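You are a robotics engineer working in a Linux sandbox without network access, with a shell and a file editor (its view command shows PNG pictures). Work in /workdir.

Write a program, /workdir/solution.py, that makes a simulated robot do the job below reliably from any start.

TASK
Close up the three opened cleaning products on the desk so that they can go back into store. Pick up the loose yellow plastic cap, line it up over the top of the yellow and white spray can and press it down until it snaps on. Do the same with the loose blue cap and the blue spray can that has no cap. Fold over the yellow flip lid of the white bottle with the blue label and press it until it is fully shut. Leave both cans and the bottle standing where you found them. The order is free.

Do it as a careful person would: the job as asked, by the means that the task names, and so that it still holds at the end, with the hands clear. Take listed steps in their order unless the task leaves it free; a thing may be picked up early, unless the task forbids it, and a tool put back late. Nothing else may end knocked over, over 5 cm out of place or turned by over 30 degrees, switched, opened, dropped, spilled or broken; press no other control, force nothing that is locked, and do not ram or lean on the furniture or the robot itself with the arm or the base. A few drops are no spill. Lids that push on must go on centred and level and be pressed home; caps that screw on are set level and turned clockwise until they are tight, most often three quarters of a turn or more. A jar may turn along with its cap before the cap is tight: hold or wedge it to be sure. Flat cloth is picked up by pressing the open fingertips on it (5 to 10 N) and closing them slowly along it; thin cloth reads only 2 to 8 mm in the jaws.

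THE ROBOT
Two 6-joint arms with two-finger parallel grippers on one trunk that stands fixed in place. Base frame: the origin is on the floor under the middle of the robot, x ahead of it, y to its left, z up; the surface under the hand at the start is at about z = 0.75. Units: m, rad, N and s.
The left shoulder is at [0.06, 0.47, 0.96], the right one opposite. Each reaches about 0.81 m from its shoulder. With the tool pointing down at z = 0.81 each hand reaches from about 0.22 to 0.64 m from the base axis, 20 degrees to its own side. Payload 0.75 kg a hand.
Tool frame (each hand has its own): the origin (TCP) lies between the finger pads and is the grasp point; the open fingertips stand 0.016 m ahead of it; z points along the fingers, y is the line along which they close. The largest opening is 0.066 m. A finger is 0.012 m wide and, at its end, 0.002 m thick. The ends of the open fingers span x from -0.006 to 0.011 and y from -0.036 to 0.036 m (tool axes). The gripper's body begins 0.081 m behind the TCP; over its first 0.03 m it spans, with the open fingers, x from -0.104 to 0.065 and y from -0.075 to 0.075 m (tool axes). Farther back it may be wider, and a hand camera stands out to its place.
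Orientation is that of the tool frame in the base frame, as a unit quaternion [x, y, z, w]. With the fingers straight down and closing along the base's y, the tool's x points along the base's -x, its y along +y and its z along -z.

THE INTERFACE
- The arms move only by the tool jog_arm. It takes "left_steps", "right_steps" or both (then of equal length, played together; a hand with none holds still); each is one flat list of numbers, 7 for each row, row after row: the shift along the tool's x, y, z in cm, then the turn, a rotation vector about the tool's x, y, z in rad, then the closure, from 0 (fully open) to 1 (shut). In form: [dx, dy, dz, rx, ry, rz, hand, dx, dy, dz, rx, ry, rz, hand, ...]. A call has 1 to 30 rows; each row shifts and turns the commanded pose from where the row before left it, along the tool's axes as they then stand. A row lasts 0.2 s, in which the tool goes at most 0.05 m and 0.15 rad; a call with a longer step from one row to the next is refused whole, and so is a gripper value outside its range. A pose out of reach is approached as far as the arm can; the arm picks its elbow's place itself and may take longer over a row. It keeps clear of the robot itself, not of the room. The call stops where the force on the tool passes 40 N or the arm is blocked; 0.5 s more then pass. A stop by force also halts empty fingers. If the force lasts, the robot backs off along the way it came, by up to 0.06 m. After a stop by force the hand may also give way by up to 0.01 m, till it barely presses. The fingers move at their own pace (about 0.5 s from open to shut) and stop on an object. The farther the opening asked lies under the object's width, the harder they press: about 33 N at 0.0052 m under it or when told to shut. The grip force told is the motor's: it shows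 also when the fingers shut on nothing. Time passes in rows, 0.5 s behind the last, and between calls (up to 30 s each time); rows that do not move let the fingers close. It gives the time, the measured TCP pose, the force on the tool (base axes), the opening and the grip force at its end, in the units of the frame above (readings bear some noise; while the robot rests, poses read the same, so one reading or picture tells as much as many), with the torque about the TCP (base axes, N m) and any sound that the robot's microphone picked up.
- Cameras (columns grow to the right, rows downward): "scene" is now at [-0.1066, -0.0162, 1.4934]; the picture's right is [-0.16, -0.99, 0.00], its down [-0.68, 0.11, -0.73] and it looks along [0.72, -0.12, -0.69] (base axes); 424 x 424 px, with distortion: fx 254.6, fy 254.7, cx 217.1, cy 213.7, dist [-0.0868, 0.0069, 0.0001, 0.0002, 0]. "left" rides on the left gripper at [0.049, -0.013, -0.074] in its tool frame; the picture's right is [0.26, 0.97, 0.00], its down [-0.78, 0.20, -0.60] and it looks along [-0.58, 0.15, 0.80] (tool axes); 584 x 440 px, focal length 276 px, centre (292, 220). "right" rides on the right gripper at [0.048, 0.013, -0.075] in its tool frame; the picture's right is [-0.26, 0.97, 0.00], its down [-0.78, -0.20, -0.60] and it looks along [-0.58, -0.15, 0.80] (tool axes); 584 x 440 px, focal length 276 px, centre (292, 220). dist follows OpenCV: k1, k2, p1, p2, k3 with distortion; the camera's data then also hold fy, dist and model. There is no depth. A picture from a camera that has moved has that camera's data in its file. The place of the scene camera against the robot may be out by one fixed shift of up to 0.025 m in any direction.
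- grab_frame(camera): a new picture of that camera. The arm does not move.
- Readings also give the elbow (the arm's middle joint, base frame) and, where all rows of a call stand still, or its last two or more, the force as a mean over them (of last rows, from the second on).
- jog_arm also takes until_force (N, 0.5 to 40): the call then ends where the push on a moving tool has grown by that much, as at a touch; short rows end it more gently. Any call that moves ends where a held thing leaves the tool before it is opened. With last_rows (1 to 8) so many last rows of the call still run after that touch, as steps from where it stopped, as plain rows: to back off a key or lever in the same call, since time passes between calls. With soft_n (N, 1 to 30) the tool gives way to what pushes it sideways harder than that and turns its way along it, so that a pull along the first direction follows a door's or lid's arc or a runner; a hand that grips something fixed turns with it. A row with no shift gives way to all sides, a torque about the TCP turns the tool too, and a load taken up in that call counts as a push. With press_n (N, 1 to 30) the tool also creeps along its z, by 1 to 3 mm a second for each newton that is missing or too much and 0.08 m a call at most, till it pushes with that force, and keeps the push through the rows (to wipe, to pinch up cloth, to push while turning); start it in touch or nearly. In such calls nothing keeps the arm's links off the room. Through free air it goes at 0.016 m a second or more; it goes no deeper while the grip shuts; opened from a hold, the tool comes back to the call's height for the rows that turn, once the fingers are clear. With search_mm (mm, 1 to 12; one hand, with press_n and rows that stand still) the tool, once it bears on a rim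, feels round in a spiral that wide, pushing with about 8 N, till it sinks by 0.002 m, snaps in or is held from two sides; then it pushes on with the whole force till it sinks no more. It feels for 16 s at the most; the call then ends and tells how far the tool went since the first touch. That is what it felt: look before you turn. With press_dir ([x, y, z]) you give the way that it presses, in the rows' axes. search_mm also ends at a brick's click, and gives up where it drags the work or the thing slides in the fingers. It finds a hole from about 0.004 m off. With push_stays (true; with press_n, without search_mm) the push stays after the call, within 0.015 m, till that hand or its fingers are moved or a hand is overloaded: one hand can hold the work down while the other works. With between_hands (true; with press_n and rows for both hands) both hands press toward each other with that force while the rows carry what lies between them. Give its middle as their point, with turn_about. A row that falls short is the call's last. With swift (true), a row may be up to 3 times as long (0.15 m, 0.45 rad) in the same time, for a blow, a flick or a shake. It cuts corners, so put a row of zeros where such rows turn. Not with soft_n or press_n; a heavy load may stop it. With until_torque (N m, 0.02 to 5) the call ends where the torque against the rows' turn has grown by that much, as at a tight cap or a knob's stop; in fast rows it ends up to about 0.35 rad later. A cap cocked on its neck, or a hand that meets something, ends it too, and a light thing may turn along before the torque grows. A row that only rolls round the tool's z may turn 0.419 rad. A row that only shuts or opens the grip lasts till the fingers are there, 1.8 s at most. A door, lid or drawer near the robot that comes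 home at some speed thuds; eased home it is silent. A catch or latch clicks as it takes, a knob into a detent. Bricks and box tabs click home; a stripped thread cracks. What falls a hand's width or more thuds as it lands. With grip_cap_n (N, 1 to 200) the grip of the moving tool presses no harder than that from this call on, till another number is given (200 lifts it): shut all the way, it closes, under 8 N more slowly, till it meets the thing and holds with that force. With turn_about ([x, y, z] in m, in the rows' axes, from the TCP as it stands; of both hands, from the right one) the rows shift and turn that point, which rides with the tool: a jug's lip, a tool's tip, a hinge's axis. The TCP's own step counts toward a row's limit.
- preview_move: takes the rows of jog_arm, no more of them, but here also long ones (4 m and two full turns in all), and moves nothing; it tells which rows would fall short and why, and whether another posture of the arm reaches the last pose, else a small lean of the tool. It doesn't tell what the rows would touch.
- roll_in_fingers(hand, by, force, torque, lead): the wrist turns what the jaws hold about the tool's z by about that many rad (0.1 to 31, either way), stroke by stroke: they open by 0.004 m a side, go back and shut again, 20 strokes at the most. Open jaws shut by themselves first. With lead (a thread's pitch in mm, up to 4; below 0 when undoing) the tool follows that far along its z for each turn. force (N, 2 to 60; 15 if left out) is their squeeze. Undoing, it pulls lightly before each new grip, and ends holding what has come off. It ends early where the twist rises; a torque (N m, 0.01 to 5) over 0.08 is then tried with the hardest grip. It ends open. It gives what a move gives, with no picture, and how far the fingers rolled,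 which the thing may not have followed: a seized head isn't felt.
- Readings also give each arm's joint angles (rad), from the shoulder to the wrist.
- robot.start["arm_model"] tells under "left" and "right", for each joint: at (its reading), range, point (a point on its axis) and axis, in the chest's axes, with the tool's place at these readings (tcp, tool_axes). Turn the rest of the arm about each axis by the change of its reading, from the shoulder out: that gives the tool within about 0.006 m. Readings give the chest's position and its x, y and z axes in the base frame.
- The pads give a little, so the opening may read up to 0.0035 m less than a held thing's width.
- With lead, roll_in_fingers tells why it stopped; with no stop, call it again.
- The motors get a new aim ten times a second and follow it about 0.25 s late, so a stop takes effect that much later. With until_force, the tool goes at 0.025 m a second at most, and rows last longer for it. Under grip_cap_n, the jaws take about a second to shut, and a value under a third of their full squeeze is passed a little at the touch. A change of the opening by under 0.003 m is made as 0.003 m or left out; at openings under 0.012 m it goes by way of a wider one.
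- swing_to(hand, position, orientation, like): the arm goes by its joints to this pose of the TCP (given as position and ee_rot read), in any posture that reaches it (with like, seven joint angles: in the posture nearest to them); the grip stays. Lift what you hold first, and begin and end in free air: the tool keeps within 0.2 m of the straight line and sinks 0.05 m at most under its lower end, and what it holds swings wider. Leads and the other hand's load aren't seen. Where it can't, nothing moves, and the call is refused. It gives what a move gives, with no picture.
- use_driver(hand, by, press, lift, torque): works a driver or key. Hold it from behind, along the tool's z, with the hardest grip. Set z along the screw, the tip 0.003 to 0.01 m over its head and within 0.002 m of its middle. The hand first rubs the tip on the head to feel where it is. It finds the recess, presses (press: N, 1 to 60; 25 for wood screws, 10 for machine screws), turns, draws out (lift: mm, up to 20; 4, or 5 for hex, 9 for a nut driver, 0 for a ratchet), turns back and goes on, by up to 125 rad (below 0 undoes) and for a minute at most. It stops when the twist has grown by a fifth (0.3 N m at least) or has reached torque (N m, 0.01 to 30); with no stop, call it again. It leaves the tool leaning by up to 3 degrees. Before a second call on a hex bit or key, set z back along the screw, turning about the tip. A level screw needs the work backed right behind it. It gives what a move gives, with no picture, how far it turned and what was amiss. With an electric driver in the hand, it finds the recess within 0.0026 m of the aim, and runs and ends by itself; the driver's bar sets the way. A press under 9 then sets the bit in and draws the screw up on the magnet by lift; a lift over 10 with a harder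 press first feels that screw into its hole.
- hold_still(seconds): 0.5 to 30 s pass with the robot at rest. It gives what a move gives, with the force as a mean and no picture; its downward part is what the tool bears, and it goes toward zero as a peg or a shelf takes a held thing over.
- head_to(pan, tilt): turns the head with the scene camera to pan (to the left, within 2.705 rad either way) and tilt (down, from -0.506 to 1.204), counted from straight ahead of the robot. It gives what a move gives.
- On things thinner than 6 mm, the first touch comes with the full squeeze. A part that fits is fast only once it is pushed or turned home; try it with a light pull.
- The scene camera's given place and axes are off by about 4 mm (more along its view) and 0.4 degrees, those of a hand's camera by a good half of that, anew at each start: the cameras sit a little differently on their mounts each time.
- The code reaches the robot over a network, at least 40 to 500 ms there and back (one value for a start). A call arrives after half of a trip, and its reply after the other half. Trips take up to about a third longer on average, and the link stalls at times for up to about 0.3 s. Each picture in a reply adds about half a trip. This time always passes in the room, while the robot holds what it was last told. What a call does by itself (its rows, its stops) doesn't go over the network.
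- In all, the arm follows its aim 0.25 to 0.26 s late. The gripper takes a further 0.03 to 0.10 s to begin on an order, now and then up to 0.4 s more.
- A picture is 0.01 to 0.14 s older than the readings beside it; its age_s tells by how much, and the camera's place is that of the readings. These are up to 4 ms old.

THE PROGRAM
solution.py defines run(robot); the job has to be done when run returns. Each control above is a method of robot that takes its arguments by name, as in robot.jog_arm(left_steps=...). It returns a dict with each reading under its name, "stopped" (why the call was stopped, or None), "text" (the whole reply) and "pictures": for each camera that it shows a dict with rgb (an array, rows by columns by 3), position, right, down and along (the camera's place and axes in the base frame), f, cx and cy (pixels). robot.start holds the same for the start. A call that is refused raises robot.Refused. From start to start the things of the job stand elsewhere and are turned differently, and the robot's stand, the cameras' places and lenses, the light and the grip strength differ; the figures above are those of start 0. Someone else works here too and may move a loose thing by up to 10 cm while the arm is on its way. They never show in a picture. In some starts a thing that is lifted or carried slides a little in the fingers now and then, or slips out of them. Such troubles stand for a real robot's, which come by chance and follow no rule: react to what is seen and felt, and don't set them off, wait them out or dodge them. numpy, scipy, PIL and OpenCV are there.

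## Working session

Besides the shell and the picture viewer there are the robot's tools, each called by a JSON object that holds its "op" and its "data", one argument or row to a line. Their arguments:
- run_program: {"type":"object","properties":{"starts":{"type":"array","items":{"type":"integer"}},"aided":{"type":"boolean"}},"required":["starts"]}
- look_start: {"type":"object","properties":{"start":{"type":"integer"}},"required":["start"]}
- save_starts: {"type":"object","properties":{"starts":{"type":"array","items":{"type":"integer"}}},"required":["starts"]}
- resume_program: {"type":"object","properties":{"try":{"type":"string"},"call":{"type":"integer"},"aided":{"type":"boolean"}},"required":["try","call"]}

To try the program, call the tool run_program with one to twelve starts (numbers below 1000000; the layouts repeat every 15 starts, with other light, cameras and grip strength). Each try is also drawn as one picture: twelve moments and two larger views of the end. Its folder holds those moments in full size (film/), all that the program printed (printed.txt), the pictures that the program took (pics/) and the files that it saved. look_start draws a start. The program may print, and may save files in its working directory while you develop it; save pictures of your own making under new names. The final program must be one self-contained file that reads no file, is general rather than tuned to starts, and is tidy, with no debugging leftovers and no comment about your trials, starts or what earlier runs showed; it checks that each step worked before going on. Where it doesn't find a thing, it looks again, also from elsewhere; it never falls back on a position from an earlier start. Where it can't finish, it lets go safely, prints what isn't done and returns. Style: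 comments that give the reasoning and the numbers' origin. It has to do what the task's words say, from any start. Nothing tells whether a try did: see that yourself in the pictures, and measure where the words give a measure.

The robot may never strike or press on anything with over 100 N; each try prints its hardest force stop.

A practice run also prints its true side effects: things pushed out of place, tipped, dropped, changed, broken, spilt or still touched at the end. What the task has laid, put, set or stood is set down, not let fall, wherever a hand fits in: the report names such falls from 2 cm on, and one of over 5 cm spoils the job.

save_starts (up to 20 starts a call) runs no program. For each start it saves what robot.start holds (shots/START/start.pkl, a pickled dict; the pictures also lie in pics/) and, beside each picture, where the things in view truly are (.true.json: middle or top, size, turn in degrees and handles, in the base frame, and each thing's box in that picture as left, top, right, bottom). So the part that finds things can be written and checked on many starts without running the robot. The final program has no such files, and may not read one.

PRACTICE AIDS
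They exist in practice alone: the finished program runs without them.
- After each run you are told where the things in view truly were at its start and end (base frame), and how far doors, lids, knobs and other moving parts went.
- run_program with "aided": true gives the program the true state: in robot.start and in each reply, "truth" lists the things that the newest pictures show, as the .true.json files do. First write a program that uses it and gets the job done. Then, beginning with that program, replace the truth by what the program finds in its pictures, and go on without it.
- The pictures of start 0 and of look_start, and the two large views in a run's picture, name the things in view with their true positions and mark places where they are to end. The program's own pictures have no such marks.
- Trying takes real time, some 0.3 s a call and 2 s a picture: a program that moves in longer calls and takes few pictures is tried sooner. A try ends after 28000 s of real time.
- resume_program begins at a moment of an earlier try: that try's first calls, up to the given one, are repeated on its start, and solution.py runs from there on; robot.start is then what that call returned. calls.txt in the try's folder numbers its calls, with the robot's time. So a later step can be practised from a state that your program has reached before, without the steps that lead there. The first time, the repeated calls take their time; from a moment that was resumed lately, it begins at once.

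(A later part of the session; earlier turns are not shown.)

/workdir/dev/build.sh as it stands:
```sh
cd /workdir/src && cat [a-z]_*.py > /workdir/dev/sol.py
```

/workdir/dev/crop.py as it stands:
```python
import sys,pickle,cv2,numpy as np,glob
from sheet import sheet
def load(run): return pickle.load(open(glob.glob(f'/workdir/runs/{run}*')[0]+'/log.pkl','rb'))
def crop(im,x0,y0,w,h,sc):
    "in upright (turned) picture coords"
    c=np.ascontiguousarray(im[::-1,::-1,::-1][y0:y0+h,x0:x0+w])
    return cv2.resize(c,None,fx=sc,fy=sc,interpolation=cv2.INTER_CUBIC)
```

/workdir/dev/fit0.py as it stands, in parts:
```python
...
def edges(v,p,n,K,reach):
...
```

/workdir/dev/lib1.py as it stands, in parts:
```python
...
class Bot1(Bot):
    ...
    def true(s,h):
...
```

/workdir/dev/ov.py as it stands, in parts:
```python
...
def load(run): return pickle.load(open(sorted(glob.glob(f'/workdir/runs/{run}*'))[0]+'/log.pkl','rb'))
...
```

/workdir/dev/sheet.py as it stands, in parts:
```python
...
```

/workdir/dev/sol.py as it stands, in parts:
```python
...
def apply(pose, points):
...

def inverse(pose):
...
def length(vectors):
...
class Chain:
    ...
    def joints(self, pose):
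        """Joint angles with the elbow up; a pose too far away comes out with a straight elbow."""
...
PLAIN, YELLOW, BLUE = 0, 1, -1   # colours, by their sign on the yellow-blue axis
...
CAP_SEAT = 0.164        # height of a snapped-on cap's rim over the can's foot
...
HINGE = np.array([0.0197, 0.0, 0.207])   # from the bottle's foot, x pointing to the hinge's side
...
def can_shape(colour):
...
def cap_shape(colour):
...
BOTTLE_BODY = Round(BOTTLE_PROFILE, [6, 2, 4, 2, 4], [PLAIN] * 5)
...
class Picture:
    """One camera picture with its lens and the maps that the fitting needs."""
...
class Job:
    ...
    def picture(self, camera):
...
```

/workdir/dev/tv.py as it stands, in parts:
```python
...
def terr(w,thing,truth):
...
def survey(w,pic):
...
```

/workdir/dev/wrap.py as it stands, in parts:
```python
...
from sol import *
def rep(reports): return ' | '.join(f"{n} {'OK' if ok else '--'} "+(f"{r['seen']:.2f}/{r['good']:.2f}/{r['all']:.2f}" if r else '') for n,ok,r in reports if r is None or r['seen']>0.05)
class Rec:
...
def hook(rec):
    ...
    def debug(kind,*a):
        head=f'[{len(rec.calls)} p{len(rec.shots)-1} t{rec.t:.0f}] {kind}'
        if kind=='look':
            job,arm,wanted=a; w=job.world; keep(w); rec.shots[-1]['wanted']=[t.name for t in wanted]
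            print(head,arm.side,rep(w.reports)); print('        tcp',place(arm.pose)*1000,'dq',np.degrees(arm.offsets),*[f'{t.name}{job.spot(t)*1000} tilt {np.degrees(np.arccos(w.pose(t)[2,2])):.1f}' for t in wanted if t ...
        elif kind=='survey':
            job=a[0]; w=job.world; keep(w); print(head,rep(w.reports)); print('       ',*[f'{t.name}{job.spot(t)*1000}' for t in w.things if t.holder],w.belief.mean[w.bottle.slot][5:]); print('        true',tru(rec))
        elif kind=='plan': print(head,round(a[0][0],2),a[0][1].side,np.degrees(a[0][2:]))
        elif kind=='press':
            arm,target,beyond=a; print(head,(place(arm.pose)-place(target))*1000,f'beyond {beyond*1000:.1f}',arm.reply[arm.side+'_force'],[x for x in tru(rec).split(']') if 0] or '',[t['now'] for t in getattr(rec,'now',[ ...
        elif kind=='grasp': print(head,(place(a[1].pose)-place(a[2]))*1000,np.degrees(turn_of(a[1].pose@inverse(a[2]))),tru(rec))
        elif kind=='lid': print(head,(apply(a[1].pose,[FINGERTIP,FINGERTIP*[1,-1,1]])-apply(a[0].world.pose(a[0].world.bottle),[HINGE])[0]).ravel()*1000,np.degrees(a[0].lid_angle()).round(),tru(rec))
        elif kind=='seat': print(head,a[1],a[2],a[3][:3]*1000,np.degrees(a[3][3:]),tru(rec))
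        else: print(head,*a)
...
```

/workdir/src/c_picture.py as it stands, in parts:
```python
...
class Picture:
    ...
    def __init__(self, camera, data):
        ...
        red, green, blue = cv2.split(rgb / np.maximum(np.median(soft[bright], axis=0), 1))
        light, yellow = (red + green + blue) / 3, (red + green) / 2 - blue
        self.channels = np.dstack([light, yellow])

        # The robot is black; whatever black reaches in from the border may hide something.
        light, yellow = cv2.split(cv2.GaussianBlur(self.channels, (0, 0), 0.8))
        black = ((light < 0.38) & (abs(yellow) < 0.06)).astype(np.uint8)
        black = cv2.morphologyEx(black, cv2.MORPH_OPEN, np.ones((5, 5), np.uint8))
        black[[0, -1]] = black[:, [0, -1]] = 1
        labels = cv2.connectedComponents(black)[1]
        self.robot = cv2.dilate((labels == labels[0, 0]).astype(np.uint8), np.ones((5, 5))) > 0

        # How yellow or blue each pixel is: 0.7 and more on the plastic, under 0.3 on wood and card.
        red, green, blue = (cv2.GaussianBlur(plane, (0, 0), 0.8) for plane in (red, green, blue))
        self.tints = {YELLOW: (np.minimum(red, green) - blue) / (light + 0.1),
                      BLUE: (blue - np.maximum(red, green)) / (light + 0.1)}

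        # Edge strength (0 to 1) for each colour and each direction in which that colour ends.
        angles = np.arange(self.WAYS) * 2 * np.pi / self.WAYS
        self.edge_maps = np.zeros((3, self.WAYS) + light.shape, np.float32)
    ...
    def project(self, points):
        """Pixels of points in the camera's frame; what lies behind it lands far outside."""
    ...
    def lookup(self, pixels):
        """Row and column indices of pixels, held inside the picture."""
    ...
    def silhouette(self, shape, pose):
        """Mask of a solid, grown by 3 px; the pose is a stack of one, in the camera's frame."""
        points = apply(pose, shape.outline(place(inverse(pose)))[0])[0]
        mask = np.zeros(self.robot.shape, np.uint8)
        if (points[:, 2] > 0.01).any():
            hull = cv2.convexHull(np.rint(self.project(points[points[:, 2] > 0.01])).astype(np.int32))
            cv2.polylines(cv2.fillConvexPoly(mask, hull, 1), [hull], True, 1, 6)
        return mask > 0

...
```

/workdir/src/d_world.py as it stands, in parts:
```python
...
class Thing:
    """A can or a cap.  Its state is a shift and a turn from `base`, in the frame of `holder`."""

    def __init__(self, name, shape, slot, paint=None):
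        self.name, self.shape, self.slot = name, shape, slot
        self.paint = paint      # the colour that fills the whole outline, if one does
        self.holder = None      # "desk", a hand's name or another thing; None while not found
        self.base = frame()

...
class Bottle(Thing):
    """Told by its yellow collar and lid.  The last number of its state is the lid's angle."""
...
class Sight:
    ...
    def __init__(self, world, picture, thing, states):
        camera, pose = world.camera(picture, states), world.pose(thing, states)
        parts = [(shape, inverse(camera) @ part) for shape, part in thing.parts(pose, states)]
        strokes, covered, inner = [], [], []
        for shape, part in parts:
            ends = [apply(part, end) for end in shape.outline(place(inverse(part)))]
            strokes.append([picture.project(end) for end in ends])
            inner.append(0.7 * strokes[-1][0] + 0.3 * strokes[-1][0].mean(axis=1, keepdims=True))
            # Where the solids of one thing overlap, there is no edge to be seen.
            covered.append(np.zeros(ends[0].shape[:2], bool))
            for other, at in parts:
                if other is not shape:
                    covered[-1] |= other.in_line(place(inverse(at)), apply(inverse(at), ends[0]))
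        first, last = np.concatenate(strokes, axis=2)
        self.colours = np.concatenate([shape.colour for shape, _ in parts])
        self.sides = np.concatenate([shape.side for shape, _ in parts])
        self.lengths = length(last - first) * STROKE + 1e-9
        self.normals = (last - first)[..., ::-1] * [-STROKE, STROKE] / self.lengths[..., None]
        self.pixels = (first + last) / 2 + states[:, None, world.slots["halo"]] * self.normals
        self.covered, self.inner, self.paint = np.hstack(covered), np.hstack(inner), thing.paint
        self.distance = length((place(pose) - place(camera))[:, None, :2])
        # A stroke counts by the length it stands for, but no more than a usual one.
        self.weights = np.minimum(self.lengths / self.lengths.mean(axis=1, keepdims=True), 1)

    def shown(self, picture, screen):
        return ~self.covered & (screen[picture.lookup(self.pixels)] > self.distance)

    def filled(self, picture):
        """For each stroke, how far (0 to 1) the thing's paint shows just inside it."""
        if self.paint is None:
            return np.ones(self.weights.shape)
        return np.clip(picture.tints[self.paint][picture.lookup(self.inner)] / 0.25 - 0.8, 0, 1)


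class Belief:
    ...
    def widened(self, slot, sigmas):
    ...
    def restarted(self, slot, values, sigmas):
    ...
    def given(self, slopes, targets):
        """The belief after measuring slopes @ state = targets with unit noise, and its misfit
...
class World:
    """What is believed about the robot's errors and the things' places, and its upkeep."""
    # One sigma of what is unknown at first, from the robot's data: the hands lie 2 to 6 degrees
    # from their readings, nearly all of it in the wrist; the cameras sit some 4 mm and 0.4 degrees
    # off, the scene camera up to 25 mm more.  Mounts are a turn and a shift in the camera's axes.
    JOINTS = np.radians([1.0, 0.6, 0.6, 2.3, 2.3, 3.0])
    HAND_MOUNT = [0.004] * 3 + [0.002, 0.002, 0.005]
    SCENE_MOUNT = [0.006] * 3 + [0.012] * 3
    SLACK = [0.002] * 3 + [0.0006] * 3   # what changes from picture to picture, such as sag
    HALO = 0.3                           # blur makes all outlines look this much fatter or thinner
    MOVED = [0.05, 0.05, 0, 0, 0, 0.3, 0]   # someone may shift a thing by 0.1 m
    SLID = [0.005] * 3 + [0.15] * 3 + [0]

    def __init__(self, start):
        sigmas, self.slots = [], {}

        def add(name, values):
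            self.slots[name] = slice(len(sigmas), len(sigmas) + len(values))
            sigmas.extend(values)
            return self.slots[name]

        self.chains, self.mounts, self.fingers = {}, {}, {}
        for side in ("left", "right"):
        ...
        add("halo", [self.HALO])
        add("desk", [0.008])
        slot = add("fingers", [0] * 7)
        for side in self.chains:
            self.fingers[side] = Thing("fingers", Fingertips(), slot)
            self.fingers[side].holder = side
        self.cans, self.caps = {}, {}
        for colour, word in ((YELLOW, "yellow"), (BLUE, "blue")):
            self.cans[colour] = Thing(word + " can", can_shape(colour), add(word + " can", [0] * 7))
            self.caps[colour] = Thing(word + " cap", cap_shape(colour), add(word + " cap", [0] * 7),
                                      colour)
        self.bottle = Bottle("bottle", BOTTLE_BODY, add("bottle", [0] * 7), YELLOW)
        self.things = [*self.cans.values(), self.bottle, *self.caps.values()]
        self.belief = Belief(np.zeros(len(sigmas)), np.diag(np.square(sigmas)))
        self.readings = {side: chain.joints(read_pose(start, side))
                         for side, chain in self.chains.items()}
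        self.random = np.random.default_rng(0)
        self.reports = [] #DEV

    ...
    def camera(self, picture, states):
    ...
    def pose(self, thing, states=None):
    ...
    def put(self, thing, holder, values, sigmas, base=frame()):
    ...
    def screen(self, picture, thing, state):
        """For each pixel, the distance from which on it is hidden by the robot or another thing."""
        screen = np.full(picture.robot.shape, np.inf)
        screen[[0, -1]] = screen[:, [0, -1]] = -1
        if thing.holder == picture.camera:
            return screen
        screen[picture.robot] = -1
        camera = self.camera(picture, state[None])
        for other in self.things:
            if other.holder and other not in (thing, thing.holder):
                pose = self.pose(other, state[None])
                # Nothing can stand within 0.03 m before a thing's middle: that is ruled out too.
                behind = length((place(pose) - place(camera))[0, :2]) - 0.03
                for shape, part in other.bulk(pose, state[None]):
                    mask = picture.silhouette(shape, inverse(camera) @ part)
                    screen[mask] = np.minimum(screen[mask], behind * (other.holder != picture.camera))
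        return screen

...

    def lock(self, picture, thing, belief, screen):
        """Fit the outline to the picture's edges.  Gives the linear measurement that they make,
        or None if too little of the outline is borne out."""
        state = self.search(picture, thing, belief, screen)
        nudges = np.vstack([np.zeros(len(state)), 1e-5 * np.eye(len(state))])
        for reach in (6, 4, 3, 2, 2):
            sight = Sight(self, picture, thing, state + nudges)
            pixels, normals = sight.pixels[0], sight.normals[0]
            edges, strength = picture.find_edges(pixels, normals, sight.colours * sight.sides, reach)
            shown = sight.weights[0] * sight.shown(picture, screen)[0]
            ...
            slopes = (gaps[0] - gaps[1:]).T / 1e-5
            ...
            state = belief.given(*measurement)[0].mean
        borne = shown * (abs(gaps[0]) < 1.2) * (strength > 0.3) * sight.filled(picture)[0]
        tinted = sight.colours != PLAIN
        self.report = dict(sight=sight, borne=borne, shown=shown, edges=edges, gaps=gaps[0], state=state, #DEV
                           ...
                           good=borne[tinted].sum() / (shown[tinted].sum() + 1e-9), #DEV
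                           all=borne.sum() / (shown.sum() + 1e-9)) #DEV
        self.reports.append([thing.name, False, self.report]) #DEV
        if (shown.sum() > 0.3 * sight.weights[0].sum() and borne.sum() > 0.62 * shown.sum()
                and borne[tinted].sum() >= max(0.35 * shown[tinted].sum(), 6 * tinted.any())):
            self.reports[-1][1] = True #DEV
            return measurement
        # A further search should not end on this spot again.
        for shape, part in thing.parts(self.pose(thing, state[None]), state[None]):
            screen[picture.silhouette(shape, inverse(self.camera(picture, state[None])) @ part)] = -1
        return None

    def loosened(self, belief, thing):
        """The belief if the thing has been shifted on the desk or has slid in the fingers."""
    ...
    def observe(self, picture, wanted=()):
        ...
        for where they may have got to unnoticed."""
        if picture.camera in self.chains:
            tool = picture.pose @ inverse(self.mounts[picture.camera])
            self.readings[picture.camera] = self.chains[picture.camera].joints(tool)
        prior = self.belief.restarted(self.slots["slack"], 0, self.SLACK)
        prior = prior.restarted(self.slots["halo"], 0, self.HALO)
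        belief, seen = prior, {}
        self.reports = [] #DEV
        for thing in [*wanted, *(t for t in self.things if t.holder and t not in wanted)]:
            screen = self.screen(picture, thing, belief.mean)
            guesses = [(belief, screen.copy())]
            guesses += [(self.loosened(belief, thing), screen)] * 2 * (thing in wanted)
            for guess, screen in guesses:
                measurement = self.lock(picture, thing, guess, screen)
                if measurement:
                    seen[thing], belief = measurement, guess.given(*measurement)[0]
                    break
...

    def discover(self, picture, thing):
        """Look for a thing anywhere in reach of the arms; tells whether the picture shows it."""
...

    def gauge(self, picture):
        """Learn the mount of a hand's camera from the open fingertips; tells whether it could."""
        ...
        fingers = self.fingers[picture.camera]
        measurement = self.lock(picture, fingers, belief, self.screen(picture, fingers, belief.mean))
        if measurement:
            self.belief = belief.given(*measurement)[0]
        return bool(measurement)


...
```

View /workdir/v/s.png

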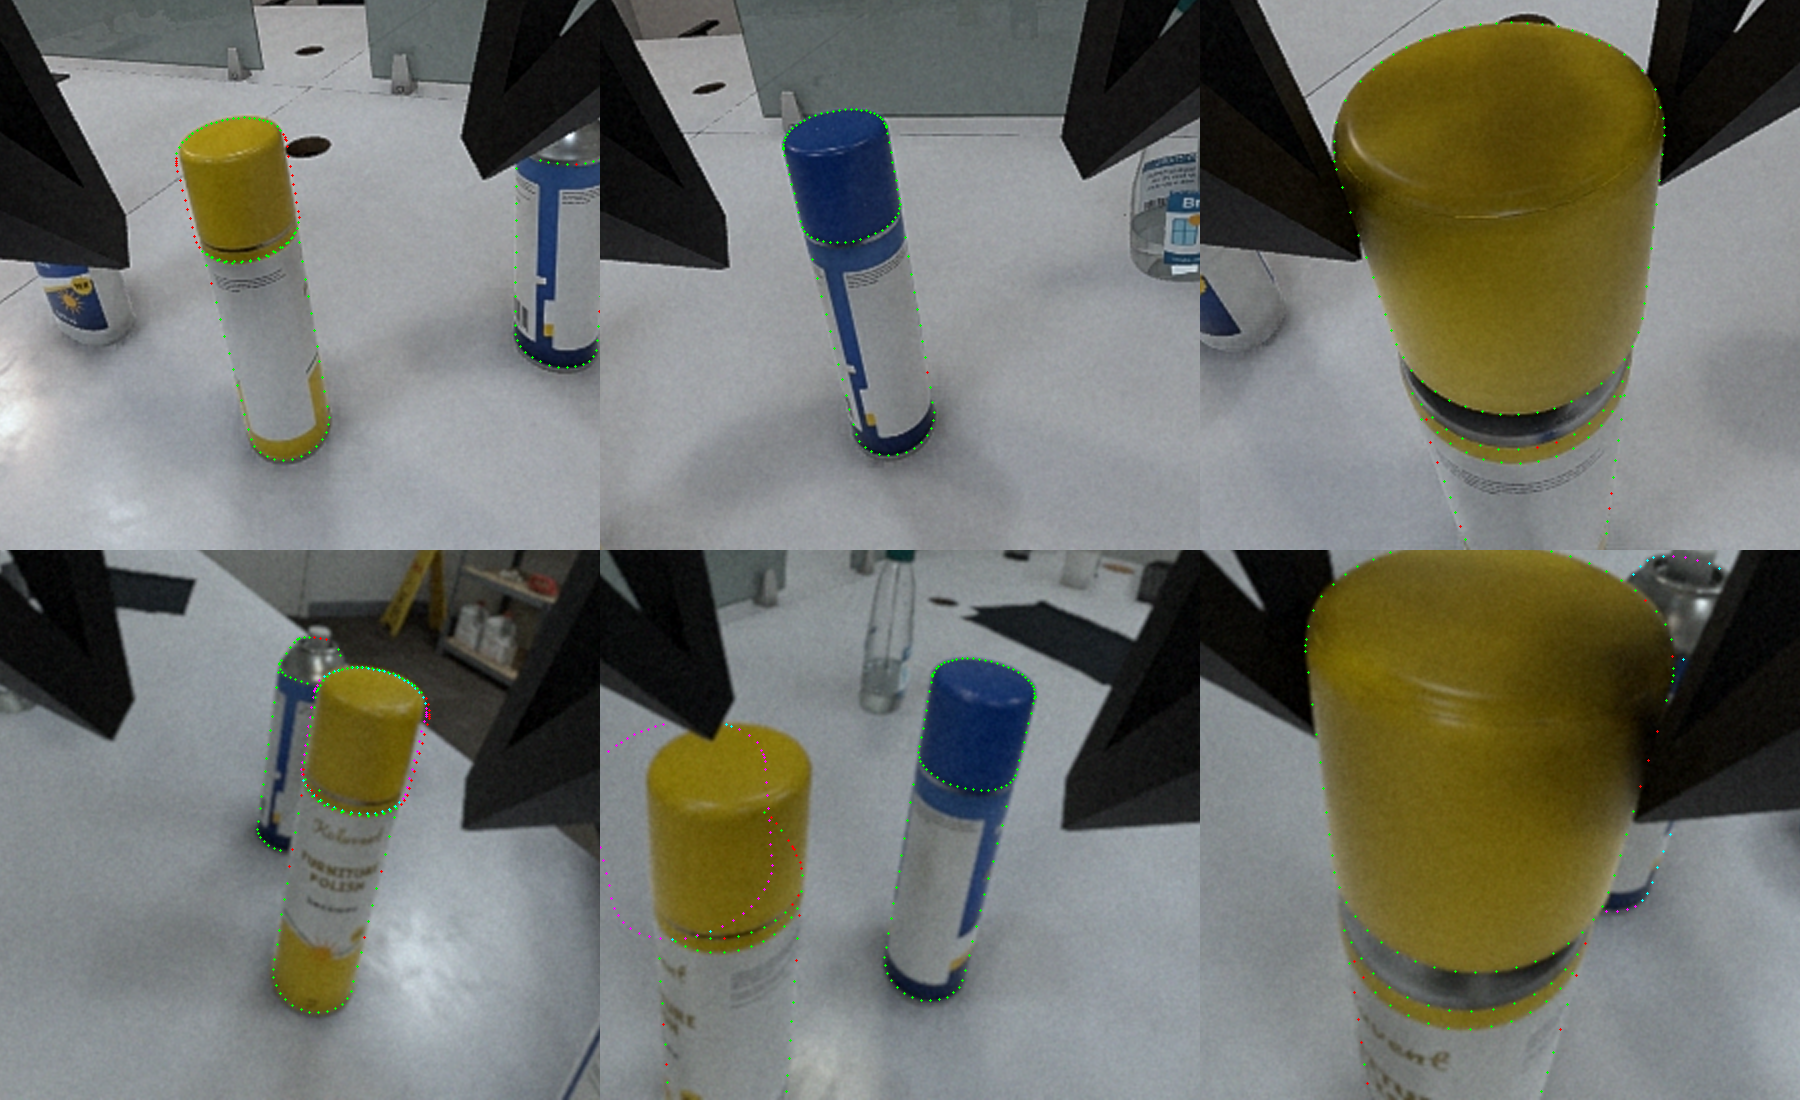

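```bash
cd /workdir; python - <<'EOF'
p='src/c_picture.py'; s=open(p).read()
s=s.replace('''"""Mask of a solid, grown by 3 px;''','''"""Mask of a solid, grown by 5 px;''').replace("[hull], True, 1, 6)","[hull], True, 1, 10)")
open(p,'w').write(s)

p='src/d_world.py'; s=open(p).read()
s=s.replace('''            inner.append(0.7 * strokes[-1][0] + 0.3 * strokes[-1][0].mean(axis=1, keepdims=True))
''','''            inner.append(strokes[-1][0].mean(axis=1, keepdims=True) - strokes[-1][0])
''').replace("strokes, covered, inner = [], [], []","strokes, covered, inward = [], [], []").replace("inner.append","inward.append")
s=s.replace("self.covered, self.inner, self.paint = np.hstack(covered), np.hstack(inner), thing.paint","self.covered, self.inward, self.paint = np.hstack(covered), np.hstack(inward), thing.paint")
s=s.replace('''        return ~self.covered & (screen[picture.lookup(self.pixels)] > self.distance)
''','''        """Which strokes are in view.  It is judged 4 px inside the outline, because what is
        outside may lie behind the thing as well as before it."""
        return ~self.covered & (screen[picture.lookup(self.pixels - 4 * self.normals)] > self.distance)
''')
s=s.replace('''        return np.clip(picture.tints[self.paint][picture.lookup(self.inner)] / 0.25 - 0.8, 0, 1)
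''','''        # Two places are tried, since glare washes the colour out here and there.
        tints = [picture.tints[self.paint][picture.lookup(self.pixels + share * self.inward)]
                 for share in (0.1, 0.35)]
        return np.clip(np.maximum(*tints) / 0.2 - 0.9, 0, 1)
''')
s=s.replace('''        screen[[0, -1]] = screen[:, [0, -1]] = -1
        if thing.holder == picture.camera:
            return screen
        screen[picture.robot] = -1
''','''        screen[picture.robot] = -1
        if thing.holder == picture.camera:
            return screen
''').replace('''        screen = np.full(picture.robot.shape, np.inf)
        screen[picture.robot] = -1
''','''        screen = np.where(picture.robot, -1, np.inf)
''')
s=s.replace('''    def lock(self, picture, thing, belief, screen):
        """Fit the outline to the picture's edges.  Gives the linear measurement that they make,
        or None if too little of the outline is borne out."""''','''    def lock(self, picture, thing, belief, screen, least=0.3):
        """Fit the outline to the picture's edges.  Gives the linear measurement that they make and
        the share of the outline that they bear out; that is 0 if the fit is poor or less than the
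        share `least` is in view."""''')
s=s.replace('''        borne = shown * (abs(gaps[0]) < 1.2) * (strength > 0.3) * sight.filled(picture)[0]
''','''        borne = shown * (abs(gaps[0]) < 1.2) * (strength > 0.3)
''')
s=s.replace('''                           all=borne.sum() / (shown.sum() + 1e-9)) #DEV''','''                           fill=shown @ sight.filled(picture)[0] / (shown.sum() + 1e-9), #DEV
                           all=borne.sum() / (shown.sum() + 1e-9)) #DEV''')
s=s.replace('''        if (shown.sum() > 0.3 * sight.weights[0].sum() and borne.sum() > 0.62 * shown.sum()
                and borne[tinted].sum() >= max(0.35 * shown[tinted].sum(), 6 * tinted.any())):
            self.reports[-1][1] = True #DEV
            return measurement
''','''        if (shown.sum() > least * sight.weights[0].sum() and borne.sum() > 0.62 * shown.sum()
                and shown @ sight.filled(picture)[0] > 0.55 * shown.sum()
                and borne[tinted].sum() >= max(0.35 * shown[tinted].sum(), 6 * tinted.any())):
            self.reports[-1][1] = True #DEV
            return measurement, borne.sum() / sight.weights[0].sum()
''').replace('''part)] = -1
        return None
''','''part)] = -1
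        return measurement, 0
''')
s=s.replace('''            guesses = [(belief, screen.copy())]
            guesses += [(self.loosened(belief, thing), screen)] * 2 * (thing in wanted)
            for guess, screen in guesses:
                measurement = self.lock(picture, thing, guess, screen)
                if measurement:
''','''            # A small piece of outline convinces only where the thing was expected.
            guesses = [(belief, screen.copy(), 0.12 if thing in wanted else 0.3)]
            guesses += [(self.loosened(belief, thing), screen, 0.3)] * 2 * (thing in wanted)
            for guess, screen, least in guesses:
                measurement, merit = self.lock(picture, thing, guess, screen, least)
                if merit:
''')
s=s.replace('''        if picture.camera in self.chains:
            tool = picture.pose @ inverse(self.mounts[picture.camera])
            self.readings[picture.camera] = self.chains[picture.camera].joints(tool)
        prior = self.belief.restarted(self.slots["slack"], 0, self.SLACK)
        prior = prior.restarted(self.slots["halo"], 0, self.HALO)
''','''        prior = self.belief.restarted(self.slots["slack"], 0, self.SLACK)
        prior = prior.restarted(self.slots["halo"], 0, self.HALO)
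        if picture.camera in self.chains:
            tool = picture.pose @ inverse(self.mounts[picture.camera])
            self.readings[picture.camera] = self.chains[picture.camera].joints(tool)
            prior = prior.widened(self.slots[picture.camera], self.DRIFT)
        for thing in self.things:
            if thing.holder in self.chains:
                prior = prior.widened(thing.slot, self.CREEP)
''')
s=s.replace('''    MOVED = [''','''    DRIFT = 0.0015                       # the joints' offsets change a little with the posture
    CREEP = [0.0003] * 3 + [0.006] * 3 + [0]   # and a held cap gives a little in the pads
    MOVED = [''')
a=s.index("    def discover(self"); b=s.index("    def gauge(self")
s=s[:a]+'''    def patches(self, picture, colour, height):
        """Places over the desk at which, at this height, the picture shows 3 cm2 of a colour."""
        x, y = np.mgrid[0.08:0.76:0.005, -0.75:0.75:0.005]
        grid = np.dstack([x, y, np.full_like(x, self.desk + height)])
        pixels = picture.project(apply(inverse(self.camera(picture, self.belief.mean[None])), grid))
        mask = ((picture.tints[colour][picture.lookup(pixels)] > 0.4)
                & ((pixels > 0) & (pixels < picture.size)).all(axis=-1))
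        count, labels = cv2.connectedComponents(mask.astype(np.uint8))
        return [grid[labels == k, :2].mean(axis=0) for k in range(1, count) if (labels == k).sum() > 12]

    def guesses(self, picture, thing):
        """Where to look for a thing whose place is not known: holder, state and its sigmas."""
        if thing.paint is None:
            # Cans are large enough for a blind search of all that the arms reach.
            return [("desk", [0.4, 0, 0, 0, 0, 0, 0], [0.15, 0.3, 0, 0, 0, 0, 0])] * 3
        if thing is self.bottle:
            # The hinge may be on any side.  An opened lid stands a little past upright.
            return [("desk", [*spot, 0, 0, 0, yaw, angle], [0.02, 0.02, 0, 0, 0, 1, 0.3])
                    for spot in self.patches(picture, YELLOW, HINGE[2] + 0.01)
                    for yaw, angle in ((0, 1.9), (2.1, 1.9), (-2.1, 1.9), (0, 0.5))]
        can = self.cans[thing.paint]
        return ([("desk", [*spot, 0, 0, 0, 0, 0], [0.02, 0.02, 0, 0, 0, 0, 0])
                 for spot in self.patches(picture, thing.paint, thing.shape.top / 2)]
                + [(can, *self.PERCHED)] * bool(can.holder))

    def discover(self, picture, thing):
        """Take the best of all places at which the picture shows the thing, if there is one."""
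        prior, best, hidden = self.belief, (0, None, self.belief), {}
        for holder, *guess in self.guesses(picture, thing):
            self.belief = prior
            self.put(thing, holder, *guess)
            screen = self.screen(picture, thing, self.belief.mean)
            # The same guess a second time leaves out the spots that have failed before.
            screen = hidden.setdefault(str(guess), screen)
            measurement, merit = self.lock(picture, thing, self.belief, screen)
            if merit > best[0]:
                best = merit, holder, self.belief.given(*measurement)[0]
        _, thing.holder, self.belief = best

'''+s[b:]
s=s.replace('''    SLID = [0.005] * 3 + [0.15] * 3 + [0]
''','''    SLID = [0.005] * 3 + [0.15] * 3 + [0]
    SEATED = [0, 0, CAP_SEAT, 0, 0, 0, 0], [0.001, 0.001, 0.002, 0.02, 0.02, 0, 0]
    PERCHED = [0, 0, CAP_SEAT + 0.004, 0, 0, 0, 0], [0.003, 0.003, 0.005, 0.12, 0.12, 0, 0]
''')
s=s.replace('''        measurement = self.lock(picture, fingers, belief, self.screen(picture, fingers, belief.mean))
        if measurement:
            self.belief = belief.given(*measurement)[0]
        return bool(measurement)
''','''        measurement, merit = self.lock(picture, fingers, belief, np.full(picture.robot.shape, np.inf))
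        if merit:
            self.belief = belief.given(*measurement)[0]
        return merit > 0
''')
open(p,'w').write(s)

p='src/c_picture.py'; s=open(p).read()
s=s.replace('''        black[[0, -1]] = black[:, [0, -1]] = 1
        labels = cv2.connectedComponents(black)[1]
        self.robot = cv2.dilate((labels == labels[0, 0]).astype(np.uint8), np.ones((5, 5))) > 0
''','''        black[:5] = black[-5:] = black[:, :5] = black[:, -5:] = 1
        labels = cv2.connectedComponents(black)[1]
        self.robot = cv2.dilate((labels == labels[0, 0]).astype(np.uint8), np.ones((3, 3))) > 0
''')
open(p,'w').write(s)
p='dev/wrap.py'; s=open(p).read()
s=s.replace("{r['all']:.2f}\"","{r['all']:.2f}/{r['fill']:.2f}\"").replace("np.arccos(w.pose(t)[2,2])","np.arccos(min(1,w.pose(t)[2,2]))")
open(p,'w').write(s)
EOF
sh dev/build.sh; cat dev/tv.py; sed -n 1,25p dev/shp.py
```

```text
import sys,pickle,json,time,glob,cv2,numpy as np
from sol import *
from sheet import sheet
from crop import load
np.set_printoptions(linewidth=200,suppress=True,precision=2)
def truth_of(truth):
    out={}
    for t in truth:
        n={'furniture polish can':'yellow can','air freshener can':'blue can','cream cleaner':'bottle'}.get(t['name'])
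        if n: out[n]=np.array(t['centre'])
    return out,[np.array(t['centre']) for t in truth if t['name']=='lid']
def terr(w,thing,truth):
    T,caps=truth_of(truth); p=place(w.pose(thing))[:2]
    c=caps if 'cap' in thing.name else [T[thing.name]] if thing.name in T else []
    return min([p-x[:2] for x in c],key=length)*1000 if len(c) else None
def draw(data,reports,sc=1,flip=False):
    im=cv2.resize(np.ascontiguousarray(data['rgb'][:,:,::-1]),None,fx=sc,fy=sc,interpolation=cv2.INTER_CUBIC)
    for name,ok,r in reports:
        if r is None: continue
        for p,b,s in zip((r['sight'].pixels[0]+.5)*sc-.5,r['borne'],r['shown']):
            if s>.05: cv2.circle(im,(int(round(p[0])),int(round(p[1]))),1,((0,255,0) if ok else (255,255,0)) if b>0 else (0,0,255) if ok else (255,0,255),-1)
    return np.ascontiguousarray(im[::-1,::-1]) if flip else im
def rep(reports): return ' | '.join(f"{n} {'OK' if ok else '--'} "+(f"{r['seen']:.2f}/{r['good']:.2f}/{r['all']:.2f}" if r else '') for n,ok,r in reports if r is None or r['seen']>0.05)
def survey(w,pic):
    for t in w.things: w.discover(pic,t)
    return w.reports
if __name__=='__main__':
    ims=[]
    for s in eval(sys.argv[1]):
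        d=pickle.load(open(f'../shots/{s}/start.pkl','rb')); truth=json.load(open(f'../shots/{s}/pics/000_scene.true.json'))['things']
        t0=time.time(); w=World(d); pic=Picture('scene',d['pictures']['scene']); R=survey(w,pic)
        print(s,f'{time.time()-t0:.1f}s',rep(R)); print('     ',[terr(w,t,truth) if t.holder else None for t in w.things],w.belief.mean[w.bottle.slot][5:])
        ims.append(draw(d['pictures']['scene'],R,2)[250:700,100:750])
    sheet(ims,2,'/workdir/v/s.png')
from tv import *
import ov
from scipy.optimize import least_squares
from scipy.sparse import lil_matrix
def world_at(L,k):
    s=L['shots'][k]; w=World(L['start']); w.belief=s['belief']; N={t.name:t for t in w.things}
    for t,(h,b) in zip(w.things,s['holders']): t.holder=N.get(h,h); t.base=b
    pic=Picture(s['cam'],s['pic'])
    if s['cam']!='scene': w.readings[s['cam']]=w.chains[s['cam']].joints(pic.pose@inverse(w.mounts[s['cam']]))
    return w,pic,N
def gather(runs,names,maxd):
    D=[]
    for run in runs:
        L=ov.load(run)
        for k,s in enumerate(L['shots']):
            ok=[n for n,o,r in s.get('reports',[]) if o and r and n in names and r['seen']>.45]
            if s['cam']=='scene' or not ok: continue
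            w,pic,N=world_at(L,k)
            for n in ok:
                t=N[n]; x=w.belief.mean[None]; T=(inverse(w.camera(pic,x))@w.pose(t,x))[0]
                if isinstance(t.holder,Thing) or length(place(T))>maxd: continue
                D.append(dict(pic=pic,T=T,name=n,k=(run,k),screen=w.screen(pic,t,x[0]),colour=YELLOW if 'blue' not in n else BLUE,d=np.zeros(7),dist=length((place(w.pose(t))-place(w.camera(pic,x))[0])[:2]),ang=x[0][t.slot][6]))
    return D
def fit(D,make,g,prior):
    g0=g.copy()
```

```bash
cd /workdir; python - <<'EOF'
p='src/d_world.py'; s=open(p).read()
a=s.index("    def guesses(self"); b=s.index("    def gauge(self")
s=s[:a]+'''    def guesses(self, picture, thing):
        """Where to look for a thing whose place is not known: holder, state and its sigmas."""
        spots = [spot for level in thing.levels for spot in self.patches(picture, thing.colour, level)]
        if thing is self.bottle:
            # The hinge may be on any side.  An opened lid stands a little past upright.
            return [("desk", [*spot, 0, 0, 0, yaw, angle], [0.02, 0.02, 0, 0, 0, 1, 0.3])
                    for spot in spots for yaw, angle in ((0, 1.9), (2.1, 1.9), (-2.1, 1.9), (0, 0.5))]
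        guesses = [("desk", [*spot, 0, 0, 0, 0, 0], [0.02, 0.02, 0, 0, 0, 0, 0]) for spot in spots]
        if thing is self.caps[thing.colour] and self.cans[thing.colour].holder:
            guesses.append((self.cans[thing.colour], *self.PERCHED))
        return guesses

    def discover(self, picture, thing):
        """Take the best of all places at which the picture shows the thing, if there is one."""
        prior, best = self.belief, (0, None, self.belief)
        for holder, *guess in self.guesses(picture, thing):
            self.belief = prior
            self.put(thing, holder, *guess)
            screen = self.screen(picture, thing, self.belief.mean)
            measurement, merit = self.lock(picture, thing, self.belief, screen)
            if merit > best[0]:
                best = merit, holder, self.belief.given(*measurement)[0]
        _, thing.holder, self.belief = best

'''+s[b:]
s=s.replace('''    def __init__(self, name, shape, slot, paint=None):
        self.name, self.shape, self.slot = name, shape, slot
        self.paint = paint      # the colour that fills the whole outline, if one does
''','''    def __init__(self, name, shape, slot, colour=PLAIN, levels=(), solid=False):
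        self.name, self.shape, self.slot = name, shape, slot
        self.colour, self.levels = colour, levels   # heights at which patches of its colour lie
        self.paint = colour if solid else None      # the colour, if it fills the whole outline
''')
s=s.replace('''            self.cans[colour] = Thing(word + " can", can_shape(colour), add(word + " can", [0] * 7))
            self.caps[colour] = Thing(word + " cap", cap_shape(colour), add(word + " cap", [0] * 7),
                                      colour)
        self.bottle = Bottle("bottle", BOTTLE_BODY, add("bottle", [0] * 7), YELLOW)
''','''            self.cans[colour] = Thing(word + " can", can_shape(colour), add(word + " can", [0] * 7),
                                      colour, (0.02, 0.08, 0.14))
            self.caps[colour] = Thing(word + " cap", cap_shape(colour), add(word + " cap", [0] * 7),
                                      colour, (0.025,), solid=True)
        self.bottle = Bottle("bottle", BOTTLE_BODY, add("bottle", [0] * 7), YELLOW, (0.215,), solid=True)
''')
open(p,'w').write(s)
EOF
sh dev/build.sh; cd dev; cat > tv2.py <<'EOF'
from tv import *
import ov
def best(R):
    B={}
    for n,ok,r in R:
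        m=r['seen']*r['all']
        B.setdefault(n,[]).append((round(m,2) if ok else 0, r))
    out=[]
    for n,v in B.items():
        v.sort(key=lambda x:-x[0]); b=v[0][1]['state']
        out.append((n,v[0][0],len(v),v))
    return out
def one(tag,start,data,truth):
    t0=time.time(); w=World(start); pic=Picture('scene',data); R=survey(w,pic); line=[]
    for (n,m,c,v),t in zip(best(R),w.things):
        t=[x for x in w.things if x.name==n][0]
        e=terr(w,t,truth) if t.holder else None
        wrong=[m2 for m2,r in v if m2 and length(r['state'][t.slot][:2]-v[0][1]['state'][t.slot][:2])>0.03]
        line.append(f"{n} {m}({c}){wrong or ''} e{'-' if e is None else round(length(e))}")
    print(tag,f'{time.time()-t0:.1f}s',' | '.join(line),w.belief.mean[w.bottle.slot][5:],flush=True)
if sys.argv[1]=='runs':
    for run in sys.argv[2:]:
        L=ov.load(run); one(run,L['start'],L['shots'][0]['pic'],L['shots'][0]['truth'])
else:
    for s in eval(sys.argv[1]):
        d=pickle.load(open(f'../shots/{s}/start.pkl','rb')); truth=json.load(open(f'../shots/{s}/pics/000_scene.true.json'))['things']
        one(s,d,d['pictures']['scene'],truth)
EOF
export OMP_NUM_THREADS=1; python tv2.py runs 011_start{1,2,3,4,5,6,7,8,9,10,11,12}/ > /tmp/a.txt 2>&1 & python tv2.py "range(20)" > /tmp/b.txt 2>&1; wait; cat /tmp/a.txt /tmp/b.txt
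```

```text
Traceback (most recent call last):
  File "/workdir/dev/tv2.py", line 23, in <module>
    L=ov.load(run); one(run,L['start'],L['shots'][0]['pic'],L['shots'][0]['truth'])
  File "/workdir/dev/ov.py", line 3, in load
    def load(run): return pickle.load(open(sorted(glob.glob(f'/workdir/runs/{run}*'))[0]+'/log.pkl','rb'))
                                      ~~~~^^^^^^^^^^^^^^^^^^^^^^^^^^^^^^^^^^^^^^^^^^^^^^^^^^^^^^^^^^^^^^^
NotADirectoryError: [Errno 20] Not a directory: '/workdir/runs/011_start1/calls.txt/log.pkl'
0 6.2s yellow can 0.92(9)[np.float64(0.56), np.float64(0.55), np.float64(0.52)] e8 | blue can 0.95(6)[np.float64(0.94), np.float64(0.64), np.float64(0.62), np.float64(0.62)] e11 | bottle 0.82(8)[np.float64(0.6), np.float64(0.58), np.float64(0.58), np.float64(0.54)] e4 | yellow cap 0.99(4) e7 | blue cap 0.99(3) e10 [0.02 2.  ]
1 8.2s yellow can 0.94(12)[np.float64(0.94), np.float64(0.46), np.float64(0.45), np.float64(0.45)] e9 | blue can 0.97(9) e10 | bottle 1.0(16)[np.float64(0.3), np.float64(0.29), np.float64(0.27)] e10 | yellow cap 0.66(5) e28 | blue cap 0.6(5) e8 [-0.01  1.99]
2 4.1s yellow can 0.56(6) e157 | blue can 0(3) e- | bottle 0.9(8)[np.float64(0.63), np.float64(0.6), np.float64(0.58), np.float64(0.58)] e50 | yellow cap 0.75(3) e39 | blue cap 0.87(1) e37 [0.01 1.99]
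3 8.3s yellow can 0.93(11)[np.float64(0.3)] e46 | blue can 0.94(13) e45 | bottle 0.87(12)[np.float64(0.61), np.float64(0.6), np.float64(0.6), np.float64(0.58)] e37 | yellow cap 0.99(5) e39 | blue cap 0.99(6) e41 [0.02 2.01]
4 8.1s yellow can 0.9(9)[np.float64(0.89), np.float64(0.58), np.float64(0.56), np.float64(0.56)] e33 | blue can 0.95(14)[np.float64(0.95), np.float64(0.95)] e32 | bottle 0.99(12)[np.float64(0.62), np.float64(0.6), np.float64(0.56), np.float64(0.56), np.float64(0.4)] e31 | yellow cap 0.99(4) e29 | blue cap 0.99(6) e28 [-0.02  1.93]
5 5.9s yellow can 0.98(9) e52 | blue can 0.9(3) e49 | bottle 1.0(12)[np.float64(0.64), np.float64(0.58), np.float64(0.57), np.float64(0.56), np.float64(0.29), np.float64(0.24), np.float64(0.24)] e- | yellow cap 0.99(4) e45 | blue cap 0.99(2) e45 [0.01 1.94]
6 6.2s yellow can 0.9(9)[np.float64(0.9)] e16 | blue can 0.93(6) e18 | bottle 0.99(12)[np.float64(0.63), np.float64(0.62), np.float64(0.61), np.float64(0.6), np.float64(0.58), np.float64(0.58), np.float64(0.55)] e14 | yellow cap 0.99(4) e16 | blue cap 0.99(3) e16 [-0.01  2.04]
7 5.4s yellow can 0(6) e- | blue can 0.95(9)[np.float64(0.55), np.float64(0.54), np.float64(0.52)] e12 | bottle 1.0(8)[np.float64(0.54), np.float64(0.53), np.float64(0.5), np.float64(0.47)] e11 | yellow cap 0.8(2) e13 | blue cap 0.99(4) e230 [0.79 2.06]
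8 4.5s yellow can 0(6) e- | blue can 0.97(5)[np.float64(0.97)] e5 | bottle 0.97(8)[np.float64(0.59), np.float64(0.59), np.float64(0.59), np.float64(0.58)] e- | yellow cap 0.99(2) e228 | blue cap 0.99(4) e5 [-0.03  1.75]
9 5.1s yellow can 0.92(6)[np.float64(0.42), np.float64(0.42)] e22 | blue can 0.88(6) e24 | bottle 0.99(8)[np.float64(0.34), np.float64(0.33), np.float64(0.31)] e22 | yellow cap 0.68(3) e29 | blue cap 0.59(3) e23 [-0.05  1.72]
10 4.4s yellow can 0.89(6)[np.float64(0.26)] e33 | blue can 0(3) e- | bottle 0.64(8)[np.float64(0.6), np.float64(0.59)] e36 | yellow cap 0.99(3) e31 | blue cap 0.99(1) e28 [-0.03  1.81]
11 6.5s yellow can 0.97(9)[np.float64(0.96)] e10 | blue can 0.96(7)[np.float64(0.96)] e10 | bottle 0.96(12)[np.float64(0.62), np.float64(0.61), np.float64(0.6), np.float64(0.59)] e8 | yellow cap 0.99(4) e9 | blue cap 0.99(4) e11 [-0.02  2.  ]
12 4.3s yellow can 0.95(8)[np.float64(0.43), np.float64(0.42), np.float64(0.42)] e4 | blue can 0(3) e- | bottle 1.0(8)[np.float64(0.31), np.float64(0.3)] e3 | yellow cap 0.68(4) e20 | blue cap 0(1) e- [0.01 1.96]
13 5.3s yellow can 0.92(9) e11 | blue can 0(3) e- | bottle 0.74(12)[np.float64(0.63), np.float64(0.62), np.float64(0.61), np.float64(0.59)] e8 | yellow cap 0.99(4) e7 | blue cap 0.99(1) e7 [-0.04  2.01]
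14 5.8s yellow can 0.95(9)[np.float64(0.46), np.float64(0.45), np.float64(0.42)] e16 | blue can 0.96(8)[np.float64(0.95)] e20 | bottle 0.96(12)[np.float64(0.33), np.float64(0.32), np.float64(0.3)] e11 | yellow cap 0.66(4) e21 | blue cap 0.66(4) e18 [-0.05  1.89]
15 4.2s yellow can 0.92(8) e27 | blue can 0.95(7) e25 | bottle 1.0(8)[np.float64(0.62), np.float64(0.62), np.float64(0.62), np.float64(0.61)] e- | yellow cap 0.99(4) e226 | blue cap 0.99(4) e21 [-0.01  2.01]
16 5.8s yellow can 0.95(9)[np.float64(0.95), np.float64(0.43), np.float64(0.43)] e45 | blue can 0.97(12)[np.float64(0.97), np.float64(0.97), np.float64(0.97), np.float64(0.97)] e41 | bottle 1.0(12)[np.float64(0.35), np.float64(0.33), np.float64(0.33), np.float64(0.31), np.float64(0.26)] e40 | yellow cap 0.66(4) e18 | blue cap 0.61(5) e38 [-0.    1.99]
17 3.3s yellow can 0.55(6) e155 | blue can 0(3) e- | bottle 0.81(8)[np.float64(0.6), np.float64(0.58)] e64 | yellow cap 0.82(3) e37 | blue cap 0.99(1) e46 [-0.01  2.08]
18 4.6s yellow can 0.95(10)[np.float64(0.89), np.float64(0.52), np.float64(0.52)] e49 | blue can 0.97(9) e47 | bottle 0.96(8)[np.float64(0.63), np.float64(0.63), np.float64(0.6), np.float64(0.56)] e42 | yellow cap 0.99(4) e40 | blue cap 0.99(5) e41 [-0.06  1.69]
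19 5.3s yellow can 0.89(9)[np.float64(0.86), np.float64(0.5), np.float64(0.5)] e22 | blue can 0.67(10)[np.float64(0.67), np.float64(0.67), np.float64(0.39)] e28 | bottle 1.0(12)[np.float64(0.64), np.float64(0.62), np.float64(0.57)] e24 | yellow cap 0.99(4) e20 | blue cap 0.99(4) e21 [0.01 2.  ]
```

```bash
cd /workdir; python - <<'EOF'
p='src/d_world.py'; s=open(p).read()
a=s.index("    def discover(self"); b=s.index("    def gauge(self")
s=s[:a]+'''    def discover(self, picture):
        """Look for the things whose place is not known.  Each gets the best of its guesses.  The
        clear cases go first, so that a half-hidden thing is not taken for another."""
        for bar in (0.8, 0):
            for thing in [thing for thing in self.things if not thing.holder]:
                prior, best = self.belief, (bar, None, self.belief)
                for holder, *guess in self.guesses(picture, thing):
                    self.belief = prior
                    self.put(thing, holder, *guess)
                    screen = self.screen(picture, thing, self.belief.mean)
                    measurement, merit = self.lock(picture, thing, self.belief, screen)
                    if merit > best[0]:
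                        best = merit, holder, self.belief.given(*measurement)[0]
                _, thing.holder, self.belief = best

'''+s[b:]
open(p,'w').write(s)
p='dev/tv.py'; s=open(p).read()
s=s.replace("    for t in w.things: w.discover(pic,t)\n","    w.discover(pic)\n")
open(p,'w').write(s)
p='dev/tv2.py'; s=open(p).read()
s=s.replace("{wrong or ''}","").replace("ov.load(run)","pickle.load(open(f'../runs/{run}/log.pkl','rb'))")
open(p,'w').write(s)
EOF
sh dev/build.sh; cd dev; export OMP_NUM_THREADS=1; python tv2.py runs 011_start{1,2,3,4,5,6,7,8,9,10,11,12} > /tmp/a.txt 2>&1 & python tv2.py "[2,7,8,10,12,13,17,19]" > /tmp/b.txt 2>&1; wait; cat /tmp/a.txt /tmp/b.txt
```

```text
011_start1 9.7s yellow can 0.92(11) e20 | blue can 0.95(5) e20 | bottle 1.0(12) e- | yellow cap 0.68(10) e- | blue cap 0.66(9) e- [-0.02  1.96]
011_start2 4.9s yellow can 0.9(7) e37 | blue can 0(6) e- | bottle 1.0(8) e- | yellow cap 0.99(3) e- | blue cap 0.99(1) e- [-0.02  1.89]
011_start3 6.7s yellow can 0.87(9) e54 | blue can 0.92(15) e54 | bottle 0.99(8) e- | yellow cap 0.99(4) e- | blue cap 0.99(6) e- [-0.05  1.86]
011_start4 5.9s yellow can 0.92(9) e41 | blue can 0.95(7) e40 | bottle 1.0(12) e40 | yellow cap 0.99(4) e- | blue cap 0.99(4) e- [6.25 1.91]
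011_start5 6.0s yellow can 0.97(9) e22 | blue can 0(6) e- | bottle 1.0(12) e- | yellow cap 0.99(4) e- | blue cap 0.99(1) e- [0.01 1.97]
011_start6 6.3s yellow can 0.96(9) e15 | blue can 0.86(5) e18 | bottle 1.0(12) e- | yellow cap 0.99(4) e207 | blue cap 0.99(3) e17 [0.01 2.08]
011_start7 6.3s yellow can 0.86(7) e11 | blue can 0.91(12) e15 | bottle 0.99(8) e13 | yellow cap 0.81(6) e- | blue cap 0.99(5) e- [0.8  2.04]
011_start8 6.2s yellow can 0(12) e- | blue can 1.0(10) e38 | bottle 0.97(8) e- | yellow cap 0.99(2) e220 | blue cap 0.99(5) e24 [-0.    2.02]
011_start9 5.4s yellow can 0.94(6) e23 | blue can 0.94(6) e24 | bottle 0.96(8) e- | yellow cap 0(6) e- | blue cap 0.62(6) e- [-0.    2.02]
011_start10 4.4s yellow can 0.88(6) e26 | blue can 0(6) e- | bottle 1.0(8) e- | yellow cap 0.99(3) e- | blue cap 0.99(1) e- [-0.01  1.88]
011_start11 6.3s yellow can 0.97(9) e32 | blue can 0.94(6) e33 | bottle 1.0(12) e- | yellow cap 0.99(4) e226 | blue cap 0.99(3) e30 [-0.    2.03]
011_start12 5.7s yellow can 0.81(7) e6 | blue can 0(6) e- | bottle 0.97(8) e- | yellow cap 0.71(8) e- | blue cap 0(2) e- [-0.04  1.71]
2 6.4s yellow can 0.56(12) e- | blue can 0(6) e- | bottle 0.99(8) e19 | yellow cap 0.99(2) e14 | blue cap 0.99(1) e17 [0.02 2.01]
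7 6.8s yellow can 0(12) e- | blue can 0.95(9) e12 | bottle 1.0(8) e11 | yellow cap 0.8(2) e13 | blue cap 0.99(4) e230 [0.79 2.06]
8 5.4s yellow can 0(12) e- | blue can 0.97(5) e5 | bottle 0.97(8) e- | yellow cap 0.99(2) e228 | blue cap 0.99(4) e5 [-0.03  1.75]
10 5.7s yellow can 0.89(6) e31 | blue can 0(6) e- | bottle 0.64(16) e34 | yellow cap 0.99(3) e30 | blue cap 0.99(1) e26 [-0.03  1.75]
12 5.1s yellow can 0.95(8) e4 | blue can 0(6) e- | bottle 1.0(8) e3 | yellow cap 0.68(8) e20 | blue cap 0(2) e- [0.01 1.96]
13 8.9s yellow can 0.92(9) e10 | blue can 0(6) e- | bottle 0.77(24) e7 | yellow cap 0.99(4) e7 | blue cap 0.99(1) e6 [-0.04  2.01]
17 5.9s yellow can 0.55(12) e- | blue can 0(6) e- | bottle 0.97(8) e25 | yellow cap 0.99(2) e18 | blue cap 0.99(1) e21 [0.   2.07]
19 7.6s yellow can 0.89(9) e14 | blue can 0.68(18) e19 | bottle 1.0(12) e16 | yellow cap 0.99(4) e12 | blue cap 0.99(4) e14 [0.01 2.01]
```

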